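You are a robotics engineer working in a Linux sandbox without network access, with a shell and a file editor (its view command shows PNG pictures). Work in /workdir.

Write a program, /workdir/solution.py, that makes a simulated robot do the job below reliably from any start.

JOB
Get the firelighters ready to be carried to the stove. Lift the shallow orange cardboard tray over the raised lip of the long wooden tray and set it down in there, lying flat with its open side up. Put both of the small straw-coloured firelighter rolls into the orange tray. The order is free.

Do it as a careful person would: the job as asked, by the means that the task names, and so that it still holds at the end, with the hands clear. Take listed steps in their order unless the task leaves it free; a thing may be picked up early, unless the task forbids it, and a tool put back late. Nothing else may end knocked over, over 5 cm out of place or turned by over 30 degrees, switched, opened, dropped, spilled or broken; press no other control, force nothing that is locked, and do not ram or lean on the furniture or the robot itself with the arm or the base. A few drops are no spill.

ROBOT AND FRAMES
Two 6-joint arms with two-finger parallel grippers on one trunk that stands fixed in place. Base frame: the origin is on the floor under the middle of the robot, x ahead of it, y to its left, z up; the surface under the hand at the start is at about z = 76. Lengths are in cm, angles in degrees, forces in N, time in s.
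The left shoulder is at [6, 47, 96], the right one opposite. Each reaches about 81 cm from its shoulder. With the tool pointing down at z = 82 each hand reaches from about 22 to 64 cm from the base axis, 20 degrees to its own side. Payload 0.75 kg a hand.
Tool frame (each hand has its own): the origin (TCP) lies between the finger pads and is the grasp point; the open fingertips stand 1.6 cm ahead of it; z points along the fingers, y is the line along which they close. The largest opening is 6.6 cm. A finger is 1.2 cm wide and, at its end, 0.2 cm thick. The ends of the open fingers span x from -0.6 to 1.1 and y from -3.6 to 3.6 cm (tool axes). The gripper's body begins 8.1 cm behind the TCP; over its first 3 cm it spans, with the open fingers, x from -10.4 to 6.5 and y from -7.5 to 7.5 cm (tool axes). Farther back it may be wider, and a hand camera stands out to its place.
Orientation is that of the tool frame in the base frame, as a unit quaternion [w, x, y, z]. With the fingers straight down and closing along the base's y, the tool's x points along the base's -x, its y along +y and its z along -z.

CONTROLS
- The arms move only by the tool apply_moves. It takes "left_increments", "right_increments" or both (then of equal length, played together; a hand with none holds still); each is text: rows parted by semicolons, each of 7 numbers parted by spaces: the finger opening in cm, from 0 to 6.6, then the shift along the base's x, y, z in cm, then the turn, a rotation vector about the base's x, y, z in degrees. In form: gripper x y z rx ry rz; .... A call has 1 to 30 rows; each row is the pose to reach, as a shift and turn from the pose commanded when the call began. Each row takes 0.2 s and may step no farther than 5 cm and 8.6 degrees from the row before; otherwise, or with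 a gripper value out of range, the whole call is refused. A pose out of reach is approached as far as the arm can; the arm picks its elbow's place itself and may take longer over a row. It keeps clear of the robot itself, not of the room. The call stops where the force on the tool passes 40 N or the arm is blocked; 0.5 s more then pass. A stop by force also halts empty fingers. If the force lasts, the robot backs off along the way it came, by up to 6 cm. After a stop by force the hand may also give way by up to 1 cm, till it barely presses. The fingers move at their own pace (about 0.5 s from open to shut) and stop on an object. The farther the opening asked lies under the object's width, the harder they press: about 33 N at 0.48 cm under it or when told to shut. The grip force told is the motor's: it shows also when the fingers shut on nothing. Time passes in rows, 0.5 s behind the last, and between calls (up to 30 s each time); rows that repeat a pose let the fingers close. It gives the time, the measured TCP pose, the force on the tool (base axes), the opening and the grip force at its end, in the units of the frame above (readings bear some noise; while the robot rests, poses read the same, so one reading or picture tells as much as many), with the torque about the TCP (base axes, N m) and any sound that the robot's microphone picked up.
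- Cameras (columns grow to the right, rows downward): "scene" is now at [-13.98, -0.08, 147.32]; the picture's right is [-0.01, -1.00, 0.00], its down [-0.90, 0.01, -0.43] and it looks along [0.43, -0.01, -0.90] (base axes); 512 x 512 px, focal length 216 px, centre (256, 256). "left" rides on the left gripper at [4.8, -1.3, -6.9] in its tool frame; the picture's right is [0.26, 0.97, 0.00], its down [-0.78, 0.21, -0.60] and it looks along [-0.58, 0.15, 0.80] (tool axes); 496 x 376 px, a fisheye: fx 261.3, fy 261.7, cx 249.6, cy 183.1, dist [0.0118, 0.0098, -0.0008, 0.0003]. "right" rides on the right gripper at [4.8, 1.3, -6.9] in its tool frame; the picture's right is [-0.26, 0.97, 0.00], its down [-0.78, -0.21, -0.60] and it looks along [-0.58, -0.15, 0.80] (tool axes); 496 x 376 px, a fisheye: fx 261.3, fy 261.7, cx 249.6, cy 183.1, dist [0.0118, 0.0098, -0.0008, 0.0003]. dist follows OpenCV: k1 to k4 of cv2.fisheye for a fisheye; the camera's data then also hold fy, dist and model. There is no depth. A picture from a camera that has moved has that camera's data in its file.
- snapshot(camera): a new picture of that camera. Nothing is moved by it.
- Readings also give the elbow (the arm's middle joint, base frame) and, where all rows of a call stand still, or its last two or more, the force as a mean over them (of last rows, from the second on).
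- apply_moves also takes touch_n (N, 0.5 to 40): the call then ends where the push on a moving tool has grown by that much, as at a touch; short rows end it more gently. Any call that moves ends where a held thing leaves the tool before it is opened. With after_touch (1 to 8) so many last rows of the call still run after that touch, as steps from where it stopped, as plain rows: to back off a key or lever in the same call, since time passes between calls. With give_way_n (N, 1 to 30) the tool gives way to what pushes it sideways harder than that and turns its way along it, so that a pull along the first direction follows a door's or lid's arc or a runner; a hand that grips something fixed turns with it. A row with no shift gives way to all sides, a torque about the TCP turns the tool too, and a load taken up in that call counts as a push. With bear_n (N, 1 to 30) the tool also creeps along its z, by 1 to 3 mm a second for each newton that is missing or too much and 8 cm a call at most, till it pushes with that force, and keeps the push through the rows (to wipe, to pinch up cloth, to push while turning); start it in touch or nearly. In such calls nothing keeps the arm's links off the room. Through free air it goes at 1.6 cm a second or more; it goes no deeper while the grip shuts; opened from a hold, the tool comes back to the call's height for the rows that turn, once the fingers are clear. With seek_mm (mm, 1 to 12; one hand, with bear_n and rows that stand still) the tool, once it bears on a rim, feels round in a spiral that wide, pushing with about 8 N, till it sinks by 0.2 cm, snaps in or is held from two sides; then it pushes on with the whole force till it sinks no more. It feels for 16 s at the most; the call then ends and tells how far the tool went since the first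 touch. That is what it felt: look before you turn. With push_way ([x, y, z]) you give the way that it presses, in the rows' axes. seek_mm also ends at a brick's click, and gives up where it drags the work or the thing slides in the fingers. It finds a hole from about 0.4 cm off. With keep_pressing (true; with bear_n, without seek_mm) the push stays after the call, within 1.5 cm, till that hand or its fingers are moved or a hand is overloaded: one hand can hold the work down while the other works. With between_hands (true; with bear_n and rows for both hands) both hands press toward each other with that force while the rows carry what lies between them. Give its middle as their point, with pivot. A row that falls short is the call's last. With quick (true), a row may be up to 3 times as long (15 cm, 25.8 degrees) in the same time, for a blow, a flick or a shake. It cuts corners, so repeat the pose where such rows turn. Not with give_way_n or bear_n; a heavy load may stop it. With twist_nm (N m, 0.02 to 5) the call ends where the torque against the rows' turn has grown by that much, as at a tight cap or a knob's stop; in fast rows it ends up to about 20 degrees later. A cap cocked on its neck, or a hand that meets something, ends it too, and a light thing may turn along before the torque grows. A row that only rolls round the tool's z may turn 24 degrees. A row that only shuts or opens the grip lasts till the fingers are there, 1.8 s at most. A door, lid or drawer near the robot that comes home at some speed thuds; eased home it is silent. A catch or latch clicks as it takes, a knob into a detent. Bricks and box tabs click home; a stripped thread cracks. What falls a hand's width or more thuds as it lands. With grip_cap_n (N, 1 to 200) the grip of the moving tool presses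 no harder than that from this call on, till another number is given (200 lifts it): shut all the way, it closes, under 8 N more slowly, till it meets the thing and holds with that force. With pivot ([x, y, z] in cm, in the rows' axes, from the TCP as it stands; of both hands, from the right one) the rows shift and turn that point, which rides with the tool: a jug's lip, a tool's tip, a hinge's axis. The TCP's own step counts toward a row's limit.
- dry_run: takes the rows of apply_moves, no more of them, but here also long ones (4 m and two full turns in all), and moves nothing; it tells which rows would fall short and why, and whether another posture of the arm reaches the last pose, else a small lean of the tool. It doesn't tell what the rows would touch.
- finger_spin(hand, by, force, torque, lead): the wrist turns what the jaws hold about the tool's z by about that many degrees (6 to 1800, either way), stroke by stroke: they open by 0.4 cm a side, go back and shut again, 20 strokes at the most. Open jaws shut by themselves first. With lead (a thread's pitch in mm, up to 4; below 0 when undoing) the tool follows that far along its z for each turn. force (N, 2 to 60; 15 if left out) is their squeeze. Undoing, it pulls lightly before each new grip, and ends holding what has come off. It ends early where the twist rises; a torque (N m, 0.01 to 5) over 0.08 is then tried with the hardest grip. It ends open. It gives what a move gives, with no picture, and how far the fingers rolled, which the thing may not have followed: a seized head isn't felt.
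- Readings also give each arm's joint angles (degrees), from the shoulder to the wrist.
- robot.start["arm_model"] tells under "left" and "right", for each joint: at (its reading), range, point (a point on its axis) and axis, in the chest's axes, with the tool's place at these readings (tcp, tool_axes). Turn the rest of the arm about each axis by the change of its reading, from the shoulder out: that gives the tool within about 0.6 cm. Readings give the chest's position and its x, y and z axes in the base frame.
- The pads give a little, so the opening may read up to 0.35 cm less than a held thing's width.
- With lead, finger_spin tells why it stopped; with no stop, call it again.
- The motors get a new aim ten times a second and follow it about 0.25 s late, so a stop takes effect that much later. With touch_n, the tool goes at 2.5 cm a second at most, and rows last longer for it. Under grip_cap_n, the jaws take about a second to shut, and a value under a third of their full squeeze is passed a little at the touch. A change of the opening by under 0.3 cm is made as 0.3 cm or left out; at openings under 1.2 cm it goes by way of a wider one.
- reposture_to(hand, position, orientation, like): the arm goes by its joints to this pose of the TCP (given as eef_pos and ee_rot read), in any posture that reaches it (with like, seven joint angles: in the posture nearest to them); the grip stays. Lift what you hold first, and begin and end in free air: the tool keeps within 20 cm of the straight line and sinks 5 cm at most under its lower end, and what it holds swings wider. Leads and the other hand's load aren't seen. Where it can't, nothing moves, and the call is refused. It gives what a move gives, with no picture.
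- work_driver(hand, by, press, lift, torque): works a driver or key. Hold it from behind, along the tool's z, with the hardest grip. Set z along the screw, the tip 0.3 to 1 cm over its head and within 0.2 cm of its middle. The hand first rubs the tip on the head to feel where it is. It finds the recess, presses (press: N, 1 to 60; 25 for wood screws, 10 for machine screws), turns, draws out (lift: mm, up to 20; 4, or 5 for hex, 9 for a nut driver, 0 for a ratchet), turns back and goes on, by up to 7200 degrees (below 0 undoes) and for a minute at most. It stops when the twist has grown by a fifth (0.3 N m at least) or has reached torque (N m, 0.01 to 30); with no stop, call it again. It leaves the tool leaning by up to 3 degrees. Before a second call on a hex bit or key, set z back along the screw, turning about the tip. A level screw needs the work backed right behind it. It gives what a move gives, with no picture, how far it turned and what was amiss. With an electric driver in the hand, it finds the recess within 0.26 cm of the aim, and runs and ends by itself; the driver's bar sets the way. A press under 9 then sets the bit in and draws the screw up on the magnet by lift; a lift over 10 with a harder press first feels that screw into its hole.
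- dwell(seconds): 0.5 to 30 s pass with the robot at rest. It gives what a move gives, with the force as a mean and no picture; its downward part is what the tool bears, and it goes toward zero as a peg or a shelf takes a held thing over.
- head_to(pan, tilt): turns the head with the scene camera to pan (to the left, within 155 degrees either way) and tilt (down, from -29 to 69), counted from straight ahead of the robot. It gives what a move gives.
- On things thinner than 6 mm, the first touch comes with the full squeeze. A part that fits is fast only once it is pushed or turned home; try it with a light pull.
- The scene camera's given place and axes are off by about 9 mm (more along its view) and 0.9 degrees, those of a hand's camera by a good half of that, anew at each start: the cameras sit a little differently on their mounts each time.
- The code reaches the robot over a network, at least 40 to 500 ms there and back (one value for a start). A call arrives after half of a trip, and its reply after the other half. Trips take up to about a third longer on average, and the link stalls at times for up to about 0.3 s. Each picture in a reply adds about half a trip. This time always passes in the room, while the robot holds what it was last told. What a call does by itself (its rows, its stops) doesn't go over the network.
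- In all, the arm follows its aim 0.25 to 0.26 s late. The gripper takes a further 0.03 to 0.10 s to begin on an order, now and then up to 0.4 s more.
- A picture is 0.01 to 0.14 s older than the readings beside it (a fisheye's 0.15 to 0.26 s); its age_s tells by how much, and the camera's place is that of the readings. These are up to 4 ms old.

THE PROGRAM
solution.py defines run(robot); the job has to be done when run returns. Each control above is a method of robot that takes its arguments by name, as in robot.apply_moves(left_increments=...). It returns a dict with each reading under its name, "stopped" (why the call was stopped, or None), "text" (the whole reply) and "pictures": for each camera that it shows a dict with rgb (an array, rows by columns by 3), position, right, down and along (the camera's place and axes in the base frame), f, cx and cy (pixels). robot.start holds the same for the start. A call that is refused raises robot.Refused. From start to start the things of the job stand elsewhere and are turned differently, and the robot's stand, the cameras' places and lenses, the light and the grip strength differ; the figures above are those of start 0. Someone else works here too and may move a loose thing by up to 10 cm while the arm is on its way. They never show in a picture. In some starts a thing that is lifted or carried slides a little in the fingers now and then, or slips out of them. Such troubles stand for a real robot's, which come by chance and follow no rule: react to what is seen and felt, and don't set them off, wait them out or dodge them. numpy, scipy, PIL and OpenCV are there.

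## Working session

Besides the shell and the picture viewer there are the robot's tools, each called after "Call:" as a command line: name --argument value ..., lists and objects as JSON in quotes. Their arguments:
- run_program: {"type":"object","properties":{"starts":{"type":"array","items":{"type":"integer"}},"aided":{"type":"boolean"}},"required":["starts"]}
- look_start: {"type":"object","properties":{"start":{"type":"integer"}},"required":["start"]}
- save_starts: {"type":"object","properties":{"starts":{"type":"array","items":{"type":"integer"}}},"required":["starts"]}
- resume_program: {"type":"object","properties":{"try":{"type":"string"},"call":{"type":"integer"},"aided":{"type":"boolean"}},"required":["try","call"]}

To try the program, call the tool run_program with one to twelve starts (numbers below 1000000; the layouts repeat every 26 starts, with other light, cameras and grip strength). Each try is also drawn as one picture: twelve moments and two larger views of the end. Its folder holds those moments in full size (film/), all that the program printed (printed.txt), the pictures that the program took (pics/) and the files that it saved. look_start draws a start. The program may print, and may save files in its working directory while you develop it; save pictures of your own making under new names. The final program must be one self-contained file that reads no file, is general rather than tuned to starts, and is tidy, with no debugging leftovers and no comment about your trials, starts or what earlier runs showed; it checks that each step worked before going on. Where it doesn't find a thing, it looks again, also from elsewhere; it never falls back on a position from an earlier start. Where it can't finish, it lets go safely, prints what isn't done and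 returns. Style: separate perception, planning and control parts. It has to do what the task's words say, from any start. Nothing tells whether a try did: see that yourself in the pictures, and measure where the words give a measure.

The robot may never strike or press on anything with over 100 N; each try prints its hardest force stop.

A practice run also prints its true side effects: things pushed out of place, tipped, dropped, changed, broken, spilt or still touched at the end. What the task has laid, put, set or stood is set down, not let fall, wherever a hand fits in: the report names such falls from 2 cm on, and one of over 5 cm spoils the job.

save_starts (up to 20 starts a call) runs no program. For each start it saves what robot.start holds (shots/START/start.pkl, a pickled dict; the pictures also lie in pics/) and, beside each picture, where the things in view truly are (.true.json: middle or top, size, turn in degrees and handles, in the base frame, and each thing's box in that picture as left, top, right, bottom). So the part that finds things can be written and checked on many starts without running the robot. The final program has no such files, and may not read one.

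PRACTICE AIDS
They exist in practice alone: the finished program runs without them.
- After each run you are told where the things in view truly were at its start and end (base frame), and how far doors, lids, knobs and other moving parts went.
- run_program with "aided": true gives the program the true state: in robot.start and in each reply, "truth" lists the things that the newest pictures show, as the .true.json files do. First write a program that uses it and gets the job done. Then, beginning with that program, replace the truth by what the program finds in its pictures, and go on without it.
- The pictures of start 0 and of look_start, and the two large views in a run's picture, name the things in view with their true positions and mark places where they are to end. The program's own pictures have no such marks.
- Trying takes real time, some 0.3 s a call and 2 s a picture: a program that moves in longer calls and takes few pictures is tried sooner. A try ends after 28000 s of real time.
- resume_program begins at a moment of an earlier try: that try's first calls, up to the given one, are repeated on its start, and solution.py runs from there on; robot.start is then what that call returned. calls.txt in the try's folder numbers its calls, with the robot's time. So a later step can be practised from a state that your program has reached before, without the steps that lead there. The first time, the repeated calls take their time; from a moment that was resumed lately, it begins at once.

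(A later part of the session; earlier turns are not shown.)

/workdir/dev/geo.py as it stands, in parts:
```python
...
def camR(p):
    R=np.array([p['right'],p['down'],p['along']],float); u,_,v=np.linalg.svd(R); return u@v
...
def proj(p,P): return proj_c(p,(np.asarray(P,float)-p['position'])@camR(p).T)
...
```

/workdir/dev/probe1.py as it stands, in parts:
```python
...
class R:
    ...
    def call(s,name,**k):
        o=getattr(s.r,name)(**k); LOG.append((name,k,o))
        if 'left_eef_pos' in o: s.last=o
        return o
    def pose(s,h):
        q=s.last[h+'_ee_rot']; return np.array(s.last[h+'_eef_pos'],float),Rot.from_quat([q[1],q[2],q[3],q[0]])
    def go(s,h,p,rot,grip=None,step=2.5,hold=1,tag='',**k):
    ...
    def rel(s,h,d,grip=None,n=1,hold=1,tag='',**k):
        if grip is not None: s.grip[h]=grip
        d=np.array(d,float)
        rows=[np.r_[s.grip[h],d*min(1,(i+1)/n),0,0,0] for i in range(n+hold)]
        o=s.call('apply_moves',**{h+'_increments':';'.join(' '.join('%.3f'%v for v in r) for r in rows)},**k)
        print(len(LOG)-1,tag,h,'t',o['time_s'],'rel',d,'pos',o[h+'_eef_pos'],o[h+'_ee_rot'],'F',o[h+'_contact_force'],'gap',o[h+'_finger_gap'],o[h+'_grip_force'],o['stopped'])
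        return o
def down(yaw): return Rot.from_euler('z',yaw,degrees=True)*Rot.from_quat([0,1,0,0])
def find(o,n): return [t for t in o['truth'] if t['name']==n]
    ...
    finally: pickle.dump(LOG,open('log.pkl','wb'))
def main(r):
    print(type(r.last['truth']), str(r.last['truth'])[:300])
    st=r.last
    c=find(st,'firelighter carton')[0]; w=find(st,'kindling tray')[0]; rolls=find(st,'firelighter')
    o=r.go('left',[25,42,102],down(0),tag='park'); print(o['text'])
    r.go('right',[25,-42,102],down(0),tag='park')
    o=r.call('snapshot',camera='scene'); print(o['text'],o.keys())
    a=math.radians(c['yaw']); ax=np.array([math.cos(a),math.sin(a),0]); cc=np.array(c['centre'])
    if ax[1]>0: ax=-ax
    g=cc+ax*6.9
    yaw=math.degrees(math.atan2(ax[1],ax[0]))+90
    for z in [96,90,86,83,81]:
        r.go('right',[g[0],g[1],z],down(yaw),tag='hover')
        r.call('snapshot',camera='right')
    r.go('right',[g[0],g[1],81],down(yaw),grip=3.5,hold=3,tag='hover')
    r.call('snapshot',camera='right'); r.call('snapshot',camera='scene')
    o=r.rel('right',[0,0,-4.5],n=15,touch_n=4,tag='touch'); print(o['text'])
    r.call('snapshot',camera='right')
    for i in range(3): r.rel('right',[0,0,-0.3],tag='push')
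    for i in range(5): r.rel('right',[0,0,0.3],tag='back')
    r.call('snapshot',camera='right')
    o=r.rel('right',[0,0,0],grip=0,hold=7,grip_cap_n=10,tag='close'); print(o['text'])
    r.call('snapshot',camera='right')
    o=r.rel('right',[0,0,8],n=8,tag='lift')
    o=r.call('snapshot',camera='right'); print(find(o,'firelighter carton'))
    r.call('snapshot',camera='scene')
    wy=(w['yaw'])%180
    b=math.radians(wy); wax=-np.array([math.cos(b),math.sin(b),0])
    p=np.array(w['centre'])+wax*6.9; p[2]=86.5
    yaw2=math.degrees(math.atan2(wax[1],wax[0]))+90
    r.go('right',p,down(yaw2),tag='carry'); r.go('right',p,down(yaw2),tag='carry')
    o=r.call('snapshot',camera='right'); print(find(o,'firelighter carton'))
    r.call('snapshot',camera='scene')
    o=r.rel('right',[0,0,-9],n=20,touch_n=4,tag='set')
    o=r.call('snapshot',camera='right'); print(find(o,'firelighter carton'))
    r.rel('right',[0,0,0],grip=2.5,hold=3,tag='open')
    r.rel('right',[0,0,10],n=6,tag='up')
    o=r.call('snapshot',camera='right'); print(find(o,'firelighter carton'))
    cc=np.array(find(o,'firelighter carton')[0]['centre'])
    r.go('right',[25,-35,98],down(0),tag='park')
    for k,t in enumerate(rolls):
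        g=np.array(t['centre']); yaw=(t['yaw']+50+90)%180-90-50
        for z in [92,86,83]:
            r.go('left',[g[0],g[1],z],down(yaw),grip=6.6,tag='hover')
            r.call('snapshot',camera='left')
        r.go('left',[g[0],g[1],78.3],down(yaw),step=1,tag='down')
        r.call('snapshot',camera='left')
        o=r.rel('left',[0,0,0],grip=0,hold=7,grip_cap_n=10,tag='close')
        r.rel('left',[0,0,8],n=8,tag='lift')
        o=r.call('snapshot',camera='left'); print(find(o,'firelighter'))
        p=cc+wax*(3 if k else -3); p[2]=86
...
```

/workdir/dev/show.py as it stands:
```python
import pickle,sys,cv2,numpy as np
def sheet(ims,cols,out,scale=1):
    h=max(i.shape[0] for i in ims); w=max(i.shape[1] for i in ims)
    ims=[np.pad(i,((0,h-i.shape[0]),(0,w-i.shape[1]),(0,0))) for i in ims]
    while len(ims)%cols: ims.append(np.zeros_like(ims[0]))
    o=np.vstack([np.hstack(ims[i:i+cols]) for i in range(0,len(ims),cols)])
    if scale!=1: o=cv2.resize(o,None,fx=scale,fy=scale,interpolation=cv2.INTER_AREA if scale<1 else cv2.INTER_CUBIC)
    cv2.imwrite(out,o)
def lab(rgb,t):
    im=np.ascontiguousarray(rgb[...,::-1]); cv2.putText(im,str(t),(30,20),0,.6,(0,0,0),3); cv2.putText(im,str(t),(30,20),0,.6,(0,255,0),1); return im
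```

View /workdir/v/a.png

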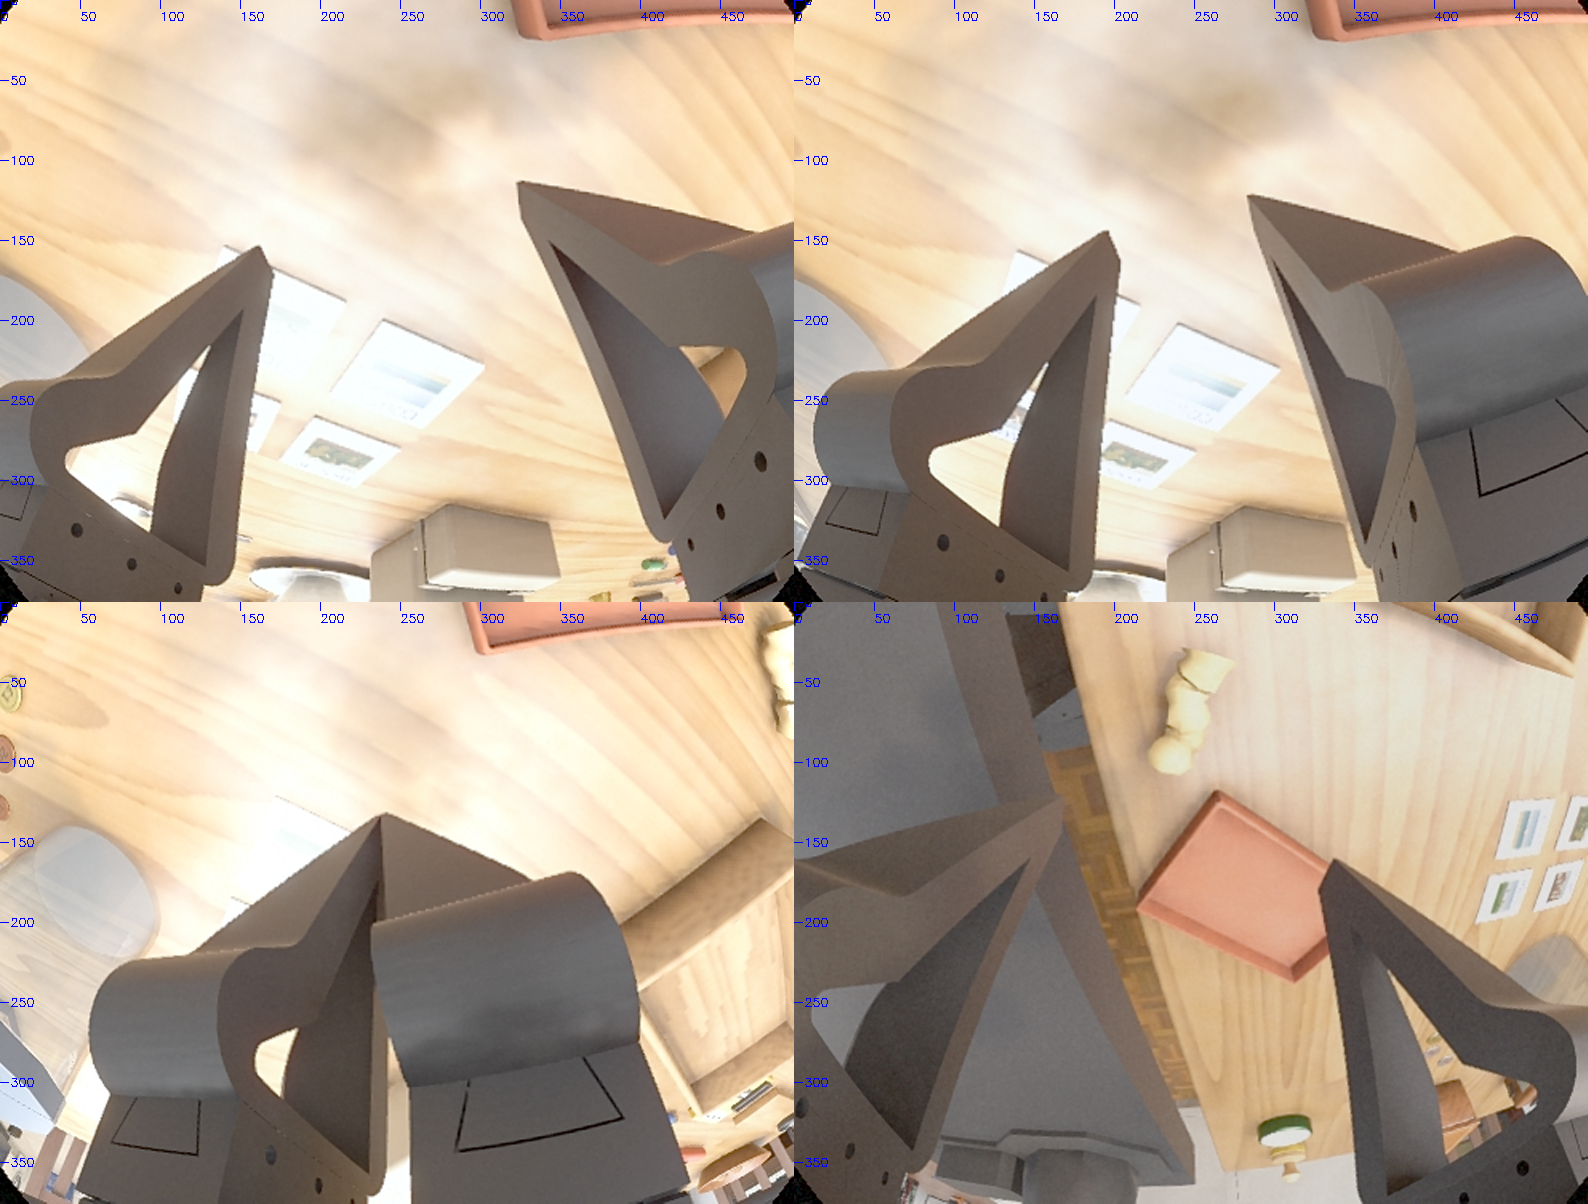

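```bash
cd /workdir; cat >> dev/geo.py <<'E'
def ray_c(p,uv):
    uv=np.asarray(uv,float)
    if p.get('model')=='fisheye':
        x=(uv[...,0]-p['cx'])/p['f']; y=(uv[...,1]-p['cy'])/p['fy']; d=np.hypot(x,y)+1e-9; th=d.copy(); k=p['dist']
        for _ in range(6): t2=th*th; th=d/(1+t2*(k[0]+t2*(k[1]+t2*(k[2]+t2*k[3]))))
        return np.stack([np.sin(th)*x/d,np.sin(th)*y/d,np.cos(th)],-1)
    v=np.stack([(uv[...,0]-p['cx'])/p['f'],(uv[...,1]-p['cy'])/p['f'],np.ones(uv.shape[:-1])],-1); return v/np.linalg.norm(v,axis=-1,keepdims=True)
def tool(o,h):
    q=o[h+'_ee_rot']; return np.array(o[h+'_eef_pos'],float),Rot.from_quat([q[1],q[2],q[3],q[0]]).as_matrix()
def tri(O,D):
    A=sum(np.eye(3)-np.outer(d,d) for d in D); b=sum((np.eye(3)-np.outer(d,d))@o for o,d in zip(O,D)); return np.linalg.solve(A,b)
E
python3 - <<'E'
import pickle,sys; sys.path.insert(0,'dev')
from show import *; from geo import *
np.set_printoptions(precision=3,suppress=True)
L=pickle.load(open('runs/003_start0/log.pkl','rb'))
for h in ['left','right']:
    A=[];B=[]
    for s in range(40):
        d=pickle.load(open(f'shots/{s}/start.pkl','rb')); p=d['pictures'][h]; t,R=tool(d,h)
        A.append(R.T@(p['position']-t)); B.append(camR(p)@R)
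    print(h,np.mean(A,0),np.std(A,0)); print(np.mean(B,0),np.std(B,0).max())
c=np.mean(A,0); Rc=np.mean(B,0); p=L[13][2]['pictures']['right']
def f(name,obs,side=-1):
    O=[c-np.array([0,side*g/2,0]) for g,_ in obs]; D=[ray_c(p,uv)@Rc for _,uv in obs]; print(name,tri(O,D))
f('tip+',[(6.6,(161,153)),(3.5,(195,144)),(0,(237,132))])
f('tip-',[(6.6,(171,170)),(3.5,(204,161))])
f('apex',[(6.6,(152,192)),(3.5,(189,183))])
f('kink',[(6.6,(70,235)),(3.5,(118,226)),(0,(187,212))])
f('knuckle in',[(6.6,(19,270)),(3.5,(60,264)),(0,(136,258))])
f('knuckle out',[(3.5,(12,268)),(0,(56,262))])
f('knuckle out base',[(3.5,(22,304)),(0,(70,307))])
f('bottom',[(6.6,(137,366)),(3.5,(177,370))])
f('R tip+',[(6.6,(324,113)),(3.5,(284,121)),(0,(239,132))],1)
f('R kink',[(6.6,(412,165)),(3.5,(335,183))],1)
f('R knuckle top out',[(3.5,(455,148)),(0,(355,169))],1)
f('R outer edge meets knuckle',[(6.6,(472,146)),(3.5,(413,158)),(0,(333,175))],1)
f('R base out',[(3.5,(492,245)),(0,(400,275))],1)
# deck edge
ps=L[3][2]['pictures']['scene']; 
col=ps['rgb'][235:265,200].sum(1); print(col)
d=ray_c(ps,[200,250.5])@camR(ps)
pl=L[44][2]['pictures']['left']
for uv in [(92,2),(135,125),(150,180),(235,342),(130,10),(158,105),(250,345),(168,5),(215,190)]:
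    e=ray_c(pl,uv)@camR(pl)
    A=np.array([[d[0],-e[0]],[d[2],-e[2]]]); s=np.linalg.solve(A,(pl['position']-ps['position'])[[0,2]]); print(uv,pl['position']+s[1]*e, pl['position']+e*(76-pl['position'][2])/e[2])
E
```

```text
left [ 4.775 -1.281 -6.991] [0.021 0.03  0.016]
[[ 0.256  0.967 -0.   ]
 [-0.776  0.205 -0.597]
 [-0.577  0.153  0.802]] 0.0011249679657958447
right [ 4.767  1.297 -6.973] [0.105 0.107 0.053]
[[-0.256  0.967  0.   ]
 [-0.776 -0.205 -0.597]
 [-0.577 -0.153  0.802]] 0.001254697920995616
tip+ [ 0.702 -0.276  2.077]
tip- [-0.178 -0.202  2.069]
apex [ 0.107 -0.392  0.262]
kink [ 1.867 -0.668 -3.463]
knuckle in [ 2.433 -0.956 -4.945]
knuckle out [ 2.487 -2.755 -4.951]
knuckle out base [ 1.883 -2.676 -5.474]
bottom [-2.872 -1.295 -5.176]
R tip+ [ 0.726 -0.197  2.056]
R kink [ 1.819  0.322 -3.393]
R knuckle top out [ 2.538  2.233 -4.08 ]
R outer edge meets knuckle [ 1.734  2.104 -3.083]
R base out [ 1.367  2.613 -5.222]
[645 639 635 634 658 639 637 651 651 651 658 656 653 639 646 679 499 414
 440 435 438 437 439 432 427 431 427 420 425 429]
(92, 2) [18.359  5.008 84.737] [13.105  6.984 76.   ]
(135, 125) [18.503 -2.994 84.459] [13.6   -5.858 76.   ]
(150, 180) [18.269 -6.941 84.911] [ 12.785 -12.599  76.   ]
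(235, 342) [ 18.253 -37.37   84.943] [ 12.726 -62.784  76.   ]
(130, 10) [19.503  4.028 82.524] [16.574  4.909 76.   ]
(158, 105) [19.556 -2.617 82.421] [16.714 -4.371 76.   ]
(250, 345) [ 19.326 -45.184  82.866] [ 16.102 -65.523  76.   ]
(168, 5) [21.054  3.912 79.522] [20.005  4.292 76.   ]
(215, 190) [ 21.012 -12.35   79.603] [ 19.927 -15.021  76.   ]
```

```bash
cd /workdir; python3 - <<'E'
s=open('dev/probe1.py').read()
s=s[:s.index('def main(r)')]+'''
def main(r):
    st=r.last
    r.go('left',[24,38,102],down(0),tag='park')
    p,_=r.pose('right')
    for tgt in [(30,-10,80),(22,-10,78),(16,-10,80),(12,-10,85),(12,-10,88)]:
        d=np.array(tgt)-p
        o=r.call('dry_run',right_increments='6.6 %.2f %.2f %.2f 0 0 0'%tuple(d)); print('dry',tgt,o['text'].replace('\\n',' | '))
    def watch(n):
        for i in range(n):
            o=r.call('dwell',seconds=0.5); print('   dwell',o['time_s'],o['right_eef_pos'],o['right_ee_rot'],o['right_contact_force'])
    r.go('right',[34,-20,86],down(0),tag='a'); watch(3)
    r.rel('right',[0,0,6],n=4,tag='up6'); watch(4)
    r.rel('right',[0,0,-11],n=6,tag='down11'); watch(3)
    r.rel('right',[0,0,-2],n=4,tag='down2',touch_n=8)
    for i in range(8):
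        o=r.rel('right',[0,0,-0.4],tag='push')
        if o['right_contact_force'][2]>22: break
    r.call('snapshot',camera='right')
    r.rel('right',[0,0,8],n=4,tag='up'); r.rel('right',[0,0,-3],n=3,tag='down')
    r.rel('right',[0,0,-6],n=12,tag='touch10',touch_n=10); watch(1)
    r.rel('right',[0,0,12],n=5,tag='up')
    for cap in [6,12]:
        for k in range(4):
            c=find(r.call('snapshot',camera='scene'),'firelighter carton')[0]
            a=math.radians(c['yaw']); ax=np.array([math.cos(a),math.sin(a),0]); cc=np.array(c['centre'])
            if ax@np.array([-30,-42,0])<0: ax=-ax
            g=cc+ax*6.9
            yaw=(math.degrees(math.atan2(ax[1],ax[0]))+90+40)%180-40
            r.go('right',[g[0],g[1],86],down(yaw),grip=3.5,tag='hover'); r.call('snapshot',camera='right')
            r.go('right',[g[0],g[1],81.5],down(yaw),tag='hover')
            c2=find(r.call('snapshot',camera='right'),'firelighter carton')
            if c2 and np.linalg.norm(np.array(c2[0]['centre'])-cc)<0.3: break
        r.go('right',[g[0],g[1],78.3],down(yaw),step=0.6,tag='down',touch_n=10); r.call('snapshot',camera='right')
        r.rel('right',[0,0,0],grip=0,hold=0,grip_cap_n=cap,tag='close'); print(find(r.call('snapshot',camera='right'),'firelighter carton'))
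        r.rel('right',[0,0,5],n=5,tag='lift'); print(find(r.call('snapshot',camera='right'),'firelighter carton'))
        watch(3); print(find(r.call('snapshot',camera='right'),'firelighter carton'))
        r.rel('right',[0,-5,0],n=2,tag='side'); r.rel('right',[0,5,0],n=2,tag='side'); print(find(r.call('snapshot',camera='right'),'firelighter carton'))
        r.call('snapshot',camera='scene')
        r.go('right',[g[0],g[1],78.4],down(yaw),step=0.6,tag='set'); print(find(r.call('snapshot',camera='right'),'firelighter carton'))
        r.rel('right',[0,0,0],grip=2,hold=0,tag='open'); r.rel('right',[0,0,8],n=5,tag='up'); print(find(r.call('snapshot',camera='right'),'firelighter carton'))
'''
open('solution.py','w').write(s)
E
```

```text
(no output)
```

Call:
run_program --starts '[1]' --aided true

```text
start 1: the program ran to its end; ended at 92 s after 81 calls; force stops 0; side effects: none; picture: runs/004_start1/film.png
truly, at the start (base frame, cm): firelighter carton middle [43.0, -5.0, 77.0], turned -180.0 degrees; kindling tray middle [45.0, 17.0, 78.5], turned 84.0 degrees; firelighter middle [31.7, -9.9, 77.3], turned 110.0 degrees; firelighter middle [29.5, 9.3, 77.3], turned -144.0 degrees; battery tester button middle [52.0, 38.0, 78.4], slid to -0.0 (shut 0.0, open 0.2); photo slide middle [50.0, -13.5, 76.1], turned -90.0 degrees; photo slide middle [50.0, -20.0, 76.1], turned -89.0 degrees; money jar lid middle [59.9, -32.0, 89.8], turned to -0.0 degrees (shut 0.0, open 110.0); battery tester middle [54.0, 40.0, 77.3], turned -90.0 degrees; rechargeable battery middle [61.0, 32.0, 76.7], turned 180.0 degrees; money jar zero button middle [63.0, -32.0, 90.9], slid to -0.0 (shut 0.0, open 0.2); photo slide middle [57.0, -13.5, 76.1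], turned -92.0 degrees; photo slide middle [57.0, -20.0, 76.1], turned -87.0 degrees; rechargeable battery middle [65.0, 32.0, 76.7], turned 180.0 degrees; counting money jar middle [60.5, -32.0, 83.0], turned -90.0 degrees; slide viewer middle [64.3, 0.0, 80.2], turned 90.0 degrees
truly, at the end (base frame, cm): firelighter carton middle [41.3, -4.8, 77.0], turned -177.0 degrees; kindling tray middle [45.0, 17.0, 78.5], turned 84.0 degrees; firelighter middle [31.7, -9.9, 77.3], turned 110.0 degrees; firelighter middle [29.5, 9.3, 77.3], turned -144.0 degrees; photo slide middle [50.0, -13.5, 76.1], turned -90.0 degrees; photo slide middle [50.0, -20.0, 76.1], turned -89.0 degrees; photo slide middle [57.0, -13.5, 76.1], turned -92.0 degrees; photo slide middle [57.0, -20.0, 76.1], turned -87.0 degrees; slide viewer middle [64.3, 0.0, 80.2], turned 90.0 degrees; counting money jar middle [60.5, -32.0, 83.0], turned -90.0 degrees; money jar lid middle [59.9, -32.0, 89.8], turned to -0.0 degrees (shut 0.0, open 110.0); coin middle [49.0, -41.0, 76.1], turned -30.0 degrees; battery tester middle [54.0, 40.0, 77.3], turned -90.0 degrees; coin middle [53.0, -41.0, 76.1], turned -30.0 degrees; coin middle [57.1, -41.0, 76.1], turned -30.0 degrees; coin middle [49.5, -44.6, 76.1], turned -30.0 degrees
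truly, parts that move: battery tester button slides from 0 (shut) to 2 (open) mm: -0 at the start, -0 to -0 on the way, -0 at the end; money jar lid turns from 0 (shut) to 110 (open) degrees: -0 at the start, -0 to -0 on the way, -0 at the end; money jar zero button slides from 0 (shut) to 2 (open) mm: -0 at the start, -0 to -0 on the way, -0 at the end; slide viewer switch turns from 0 (shut) to 24 (open) degrees: -0 at the start, -0 to -0 on the way, -0 at the end
6.  ] err [0.05 0.39 0.32] [ 0.4  0.1 -0.2] F [14.3, 20.6, -2.5] gap 3.44 0.1 None []
61 hover right t 70.2 aim [36.11 -4.86 81.5 ] err [0.29 0.39 2.35] [ 2.5 -1.7  0.2] F [2.1, 3.8, 6.0] gap 3.44 0.0 None []
63 down right t 73.0 aim [36.11 -4.86 78.3 ] err [-0.05 -0.44  1.37] [-0.4  0.4  0.2] F [-6.6, -10.1, -3.2] gap 3.44 0.0 stopped in row 9 (right hand): the force on the tool changed by as much as was asked; the commanded pose now lies on the row's line, as far along as the tool got []
65 close right t 75.6 rel [0. 0. 0.] pos [36.09, -5.27, 79.98] [0.007, 0.726, -0.687, 0.001] F [-4.4, -6.4, -0.3] gap 0.0 9.1 None
[{'name': 'firelighter carton', 'centre': [43.0, -4.5, 77.0], 'size': [14.0, 9.0, 2.0], 'yaw': -177.0, 'tilt': 0, 'foot_top_z': [76.0, 78.0]}]
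67 lift right t 77.7 rel [0. 0. 5.] pos [35.93, -5.46, 83.23] [0.02, 0.726, -0.687, 0.002] F [-0.1, -0.6, -9.9] gap 0.0 9.4 None
[{'name': 'firelighter carton', 'centre': [43.0, -4.5, 77.0], 'size': [14.0, 9.0, 2.0], 'yaw': -177.0, 'tilt': 0, 'foot_top_z': [76.0, 78.0]}]
   dwell 79.2 [35.97, -5.44, 83.3] [0.02, 0.726, -0.687, 0.002] [0.4, 0.9, -8.9]
   dwell 80.4 [35.96, -5.4, 83.37] [0.019, 0.726, -0.687, 0.002] [2.0, 2.8, -8.2]
   dwell 81.6 [35.99, -5.4, 83.43] [0.018, 0.726, -0.687, 0.002] [1.7, 2.6, -8.7]
[{'name': 'firelighter carton', 'centre': [43.0, -4.5, 77.0], 'size': [14.0, 9.0, 2.0], 'yaw': -177.0, 'tilt': 0, 'foot_top_z': [76.0, 78.0]}]
73 side right t 83.1 rel [ 0. -5.  0.] pos [35.97, -10.09, 83.96] [0.017, 0.726, -0.688, 0.001] F [12.6, 16.5, -4.7] gap 0.0 8.8 None
74 side right t 84.4 rel [0. 5. 0.] pos [36.26, -5.18, 85.71] [-0.002, 0.727, -0.687, 0.0] F [-12.4, -18.5, -0.5] gap 0.0 9.7 None
[{'name': 'firelighter carton', 'centre': [43.0, -4.5, 77.0], 'size': [14.0, 9.0, 2.0], 'yaw': -177.0, 'tilt': 0, 'foot_top_z': [76.0, 78.0]}]
77 set right t 88.5 aim [36.11 -4.86 78.4 ] err [0.31 0.22 0.64] [ 0.3 -0.2 -0.4] F [1.0, -0.1, 7.9] gap 0.0 9.5 None []
[{'name': 'firelighter carton', 'centre': [43.0, -4.5, 77.0], 'size': [14.0, 9.0, 2.0], 'yaw': -177.0, 'tilt': 0, 'foot_top_z': [76.0, 78.0]}]
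79 open right t 89.8 rel [0. 0. 0.] pos [36.36, -4.7, 78.81] [-0.001, 0.723, -0.691, 0.0] F [-1.2, -5.4, 4.3] gap 1.98 0.0 None
80 up right t 91.7 rel [0. 0. 8.] pos [35.9, -5.22, 84.09] [0.026, 0.723, -0.69, 0.004] F [-0.4, -0.9, -10.0] gap 2.01 0.0 None
[{'name': 'firelighter carton', 'centre': [41.3, -4.8, 77.0], 'size': [14.0, 9.0, 2.0], 'yaw': -177.0, 'tilt': 0, 'foot_top_z': [76.0, 78.0]}]
```

```bash
cd /workdir; d=$(ls -d runs/*start1 | tail -1); echo $d; cut -c1-330 $d/printed.txt | sed "s/'name': 'firelighter carton', //; s/'size': .14.0, 9.0, 2.0., //"
```

```text
runs/004_start1
1 park left t 2.6 aim [ 24  38 102] err [ 0.2  -0.18  0.34] [-0.3  0.1  0.2] F [11.5, -5.7, 3.6] gap 6.6 0.0 None []
dry (30, -10, 80) every row is in reach
dry (22, -10, 78) every row is in reach
dry (16, -10, 80) right hand would fall short: row 1 (row 1: the arm would meet the robot's body; short by 5.3 cm and 0.0 degrees; no clear posture reaches the last pose from here)
dry (12, -10, 85) every row is in reach
dry (12, -10, 88) every row is in reach
7 a right t 6.2 aim [ 34 -20  86] err [-0.09 -0.15  0.78] [ 0.5 -0.5  0.2] F [0.6, 2.4, 6.5] gap 6.6 0.1 None []
   dwell 7.4 [33.89, -20.18, 86.74] [0.004, -0.002, 1.0, 0.004] [0.2, 1.0, 6.8]
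   dwell 8.6 [33.89, -20.22, 86.72] [0.003, -0.001, 1.0, 0.004] [0.4, 1.7, 6.0]
   dwell 9.7 [33.88, -20.23, 86.69] [0.003, -0.001, 1.0, 0.004] [0.2, 1.3, 5.5]
11 up6 right t 11.4 rel [0. 0. 6.] pos [33.53, -20.51, 90.84] [-0.011, -0.002, 1.0, -0.011] F [-0.3, 0.0, -10.4] gap 6.6 0.0 None
   dwell 12.6 [33.54, -20.48, 90.87] [-0.011, -0.002, 1.0, -0.01] [0.7, -0.1, -10.7]
   dwell 13.8 [33.56, -20.46, 90.92] [-0.01, -0.002, 1.0, -0.009] [1.7, 0.5, -8.8]
   dwell 15.0 [33.59, -20.44, 90.98] [-0.01, -0.002, 1.0, -0.009] [2.3, 2.1, -8.9]
   dwell 16.1 [33.61, -20.42, 91.03] [-0.01, -0.002, 1.0, -0.009] [3.4, 1.8, -7.9]
16 down11 right t 18.2 rel [  0.   0. -11.] pos [33.95, -20.15, 81.73] [0.004, -0.001, 1.0, 0.005] F [2.3, 1.5, 6.1] gap 6.6 0.0 None
   dwell 19.4 [33.93, -20.17, 81.68] [0.003, -0.001, 1.0, 0.005] [2.4, 1.3, 6.4]
   dwell 20.6 [33.92, -20.16, 81.63] [0.003, -0.001, 1.0, 0.005] [2.6, 3.0, 6.0]
   dwell 21.8 [33.85, -20.18, 81.51] [0.003, 0.0, 1.0, 0.006] [1.2, 2.0, 4.9]
20 down2 right t 23.4 rel [ 0.  0. -2.] pos [33.95, -20.1, 79.78] [0.004, 0.0, 1.0, 0.007] F [2.3, 2.2, 6.2] gap 6.6 0.1 None
21 push right t 24.5 rel [ 0.   0.  -0.4] pos [33.96, -20.06, 79.34] [0.004, 0.0, 1.0, 0.006] F [2.6, 0.7, 5.6] gap 6.6 0.0 None
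22 push right t 25.6 rel [ 0.   0.  -0.4] pos [33.95, -20.08, 78.93] [0.004, 0.0, 1.0, 0.006] F [1.6, 0.5, 6.7] gap 6.6 0.0 None
23 push right t 26.7 rel [ 0.   0.  -0.4] pos [33.94, -20.06, 78.54] [0.004, 0.0, 1.0, 0.006] F [3.4, 1.9, 5.5] gap 6.6 0.0 None
24 push right t 27.8 rel [ 0.   0.  -0.4] pos [33.94, -20.08, 78.1] [0.004, 0.0, 1.0, 0.006] F [2.0, 2.6, 6.6] gap 6.6 0.0 None
25 push right t 28.9 rel [ 0.   0.  -0.4] pos [33.93, -20.08, 77.73] [0.004, 0.0, 1.0, 0.006] F [2.5, 1.4, 6.4] gap 6.6 0.0 None
26 push right t 29.9 rel [ 0.   0.  -0.4] pos [33.92, -20.07, 77.59] [0.005, 0.0, 1.0, 0.007] F [1.7, 0.1, 12.7] gap 6.57 0.0 None
27 push right t 31.0 rel [ 0.   0.  -0.4] pos [33.95, -20.04, 77.57] [0.006, -0.003, 1.0, 0.008] F [-3.1, -3.8, 22.5] gap 6.48 0.2 None
29 up right t 33.0 rel [0. 0. 8.] pos [33.38, -20.58, 83.13] [-0.012, 0.001, 1.0, -0.008] F [-0.7, 0.5, -10.4] gap 6.6 0.0 None
30 down right t 34.5 rel [ 0.  0. -3.] pos [33.95, -20.07, 81.87] [0.004, 0.001, 1.0, 0.007] F [2.4, 2.7, 7.3] gap 6.6 0.1 None
31 touch10 right t 37.4 rel [ 0.  0. -6.] pos [34.0, -20.1, 77.58] [0.005, -0.005, 1.0, 0.007] F [0.1, -0.3, 1.9] gap 6.54 0.0 stopped in row 11 (right hand): the force on the tool changed by as much as was asked; the commanded pose now lies on the row's line, as far along as the tool got
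   dwell 38.6 [33.99, -20.11, 77.59] [0.005, -0.005, 1.0, 0.007] [0.0, 0.5, 1.0]
33 up right t 40.5 rel [ 0.  0. 12.] pos [33.81, -20.19, 88.39] [-0.006, -0.002, 1.0, -0.002] F [-0.8, 0.0, -10.8] gap 6.6 0.0 None
35 hover right t 44.1 aim [36.1 -5.  86. ] err [0.34 0.09 1.31] [ 1.3  1.9 -0.6] F [-13.2, -18.4, -2.3] gap 3.5 0.0 None []
37 hover right t 45.8 aim [36.1 -5.  81.5] err [0.18 0.11 0.3 ] [0.6 0.2 0.3] F [2.4, 3.2, 6.2] gap 3.5 0.0 None []
39 down right t 48.4 aim [36.1 -5.  78.3] err [-0.06 -0.12  0.  ] [-0.5  0.3  0.3] F [-1.8, -4.3, 4.8] gap 3.5 0.0 None []
41 close right t 52.0 rel [0. 0. 0.] pos [36.08, -5.06, 78.14] [0.002, 0.709, -0.705, 0.004] F [4.8, 5.0, 6.0] gap 0.25 6.8 None
[{'centre': [43.0, -4.5, 77.0], 'yaw': -176.0, 'tilt': 0, 'foot_top_z': [76.0, 78.0]}]
43 lift right t 54.2 rel [0. 0. 5.] pos [35.56, -5.75, 80.57] [0.025, 0.708, -0.705, 0.008] F [-1.8, -1.8, -9.7] gap 0.25 6.9 None
[{'centre': [42.5, -5.3, 79.0], 'yaw': -177.0, 'tilt': 4, 'foot_top_z': [77.4, 80.6]}]
   dwell 55.7 [35.57, -5.72, 80.64] [0.025, 0.708, -0.705, 0.008] [0.7, 1.1, -9.2]
   dwell 56.9 [35.59, -5.68, 80.71] [0.023, 0.709, -0.705, 0.008] [0.7, 1.3, -8.7]
   dwell 58.0 [35.59, -5.65, 80.77] [0.023, 0.709, -0.705, 0.008] [1.7, 2.4, -9.5]
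[{'centre': [42.5, -5.2, 79.2], 'yaw': -177.0, 'tilt': 4, 'foot_top_z': [77.6, 80.7]}]
49 side right t 59.6 rel [ 0. -5.  0.] pos [35.46, -10.28, 81.34] [0.022, 0.709, -0.705, 0.006] F [14.5, 16.7, -5.5] gap 0.25 7.0 None
50 side right t 60.9 rel [0. 5. 0.] pos [35.81, -5.42, 83.01] [0.003, 0.71, -0.705, 0.004] F [-11.9, -18.3, -0.3] gap 0.25 6.8 None
[{'centre': [42.8, -4.9, 81.6], 'yaw': -176.0, 'tilt': 3, 'foot_top_z': [80.2, 83.0]}]
53 set right t 63.9 aim [36.1 -5.  78.4] err [-0.05  0.08  0.03] [-0.8  0.2  0.1] F [-11.1, -15.8, 5.4] gap 0.25 7.3 None []
[{'centre': [43.0, -4.5, 77.2], 'yaw': -177.0, 'tilt': 1, 'foot_top_z': [76.0, 78.4]}]
55 open right t 65.1 rel [0. 0. 0.] pos [36.01, -4.77, 78.4] [-0.004, -0.706, 0.708, -0.001] F [-11.9, -16.7, 3.6] gap 1.95 0.0 None
56 up right t 67.0 rel [0. 0. 8.] pos [35.77, -5.03, 84.05] [-0.025, -0.706, 0.708, -0.004] F [-0.5, -1.3, -9.4] gap 1.95 0.1 None
[{'centre': [43.0, -4.5, 77.0], 'yaw': -177.0, 'tilt': 0, 'foot_top_z': [76.0, 78.0]}]
59 hover right t 68.6 aim [36.11 -4.86 86.  ] err [0.05 0.39 0.32] [ 0.4  0.1 -0.2] F [14.3, 20.6, -2.5] gap 3.44 0.1 None []
61 hover right t 70.2 aim [36.11 -4.86 81.5 ] err [0.29 0.39 2.35] [ 2.5 -1.7  0.2] F [2.1, 3.8, 6.0] gap 3.44 0.0 None []
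63 down right t 73.0 aim [36.11 -4.86 78.3 ] err [-0.05 -0.44  1.37] [-0.4  0.4  0.2] F [-6.6, -10.1, -3.2] gap 3.44 0.0 stopped in row 9 (right hand): the force on the tool changed by as much as was asked; the commanded pose now lies on the row's line, as far along as the tool got []
65 close right t 75.6 rel [0. 0. 0.] pos [36.09, -5.27, 79.98] [0.007, 0.726, -0.687, 0.001] F [-4.4, -6.4, -0.3] gap 0.0 9.1 None
[{'centre': [43.0, -4.5, 77.0], 'yaw': -177.0, 'tilt': 0, 'foot_top_z': [76.0, 78.0]}]
67 lift right t 77.7 rel [0. 0. 5.] pos [35.93, -5.46, 83.23] [0.02, 0.726, -0.687, 0.002] F [-0.1, -0.6, -9.9] gap 0.0 9.4 None
[{'centre': [43.0, -4.5, 77.0], 'yaw': -177.0, 'tilt': 0, 'foot_top_z': [76.0, 78.0]}]
   dwell 79.2 [35.97, -5.44, 83.3] [0.02, 0.726, -0.687, 0.002] [0.4, 0.9, -8.9]
   dwell 80.4 [35.96, -5.4, 83.37] [0.019, 0.726, -0.687, 0.002] [2.0, 2.8, -8.2]
   dwell 81.6 [35.99, -5.4, 83.43] [0.018, 0.726, -0.687, 0.002] [1.7, 2.6, -8.7]
[{'centre': [43.0, -4.5, 77.0], 'yaw': -177.0, 'tilt': 0, 'foot_top_z': [76.0, 78.0]}]
73 side right t 83.1 rel [ 0. -5.  0.] pos [35.97, -10.09, 83.96] [0.017, 0.726, -0.688, 0.001] F [12.6, 16.5, -4.7] gap 0.0 8.8 None
74 side right t 84.4 rel [0. 5. 0.] pos [36.26, -5.18, 85.71] [-0.002, 0.727, -0.687, 0.0] F [-12.4, -18.5, -0.5] gap 0.0 9.7 None
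[{'centre': [43.0, -4.5, 77.0], 'yaw': -177.0, 'tilt': 0, 'foot_top_z': [76.0, 78.0]}]
77 set right t 88.5 aim [36.11 -4.86 78.4 ] err [0.31 0.22 0.64] [ 0.3 -0.2 -0.4] F [1.0, -0.1, 7.9] gap 0.0 9.5 None []
[{'centre': [43.0, -4.5, 77.0], 'yaw': -177.0, 'tilt': 0, 'foot_top_z': [76.0, 78.0]}]
79 open right t 89.8 rel [0. 0. 0.] pos [36.36, -4.7, 78.81] [-0.001, 0.723, -0.691, 0.0] F [-1.2, -5.4, 4.3] gap 1.98 0.0 None
80 up right t 91.7 rel [0. 0. 8.] pos [35.9, -5.22, 84.09] [0.026, 0.723, -0.69, 0.004] F [-0.4, -0.9, -10.0] gap 2.01 0.0 None
[{'centre': [41.3, -4.8, 77.0], 'yaw': -177.0, 'tilt': 0, 'foot_top_z': [76.0, 78.0]}]
```

```bash
cd /workdir; python3 - <<'E'
import pickle,sys; sys.path.insert(0,'dev')
from show import *; from geo import *
ims=[]
def feats(rgb):
    f=cv2.GaussianBlur(rgb.astype('f4'),(0,0),0.8); R,G,B=f[...,0],f[...,1],f[...,2]
    red=(R-G)/(np.abs(R-B)+12)
    yel=(2*G-R-B)/(R+30)
    a=cv2.applyColorMap(np.clip(red*255,0,255).astype('u1'),cv2.COLORMAP_TURBO)
    b=cv2.applyColorMap(np.clip((yel+.1)*600,0,255).astype('u1'),cv2.COLORMAP_TURBO)
    return [rgb[...,::-1],a,b]
for s in [0,9,19,21,22]:
    d=pickle.load(open(f'shots/{s}/start.pkl','rb')); p=d['pictures']['scene']
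    u,v=proj(p,[42,0,76]).astype(int)
    ims+=[cv2.resize(i[v-65:v+65,u-115:u+115],None,fx=2.2,fy=2.2,interpolation=cv2.INTER_LINEAR) for i in feats(p['rgb'])]
sheet(ims,3,'v/a.png')
ims=[]
L=pickle.load(open('runs/003_start0/log.pkl','rb'))
for i in [9,46,65]:
    ims+=feats(list(L[i][2]['pictures'].values())[0]['rgb'])
d=pickle.load(open(f'shots/21/start.pkl','rb')); ims+=feats(d['pictures']['left']['rgb'])
sheet(ims,3,'v/b.png',0.9)
E
```

```text
(no output)
```

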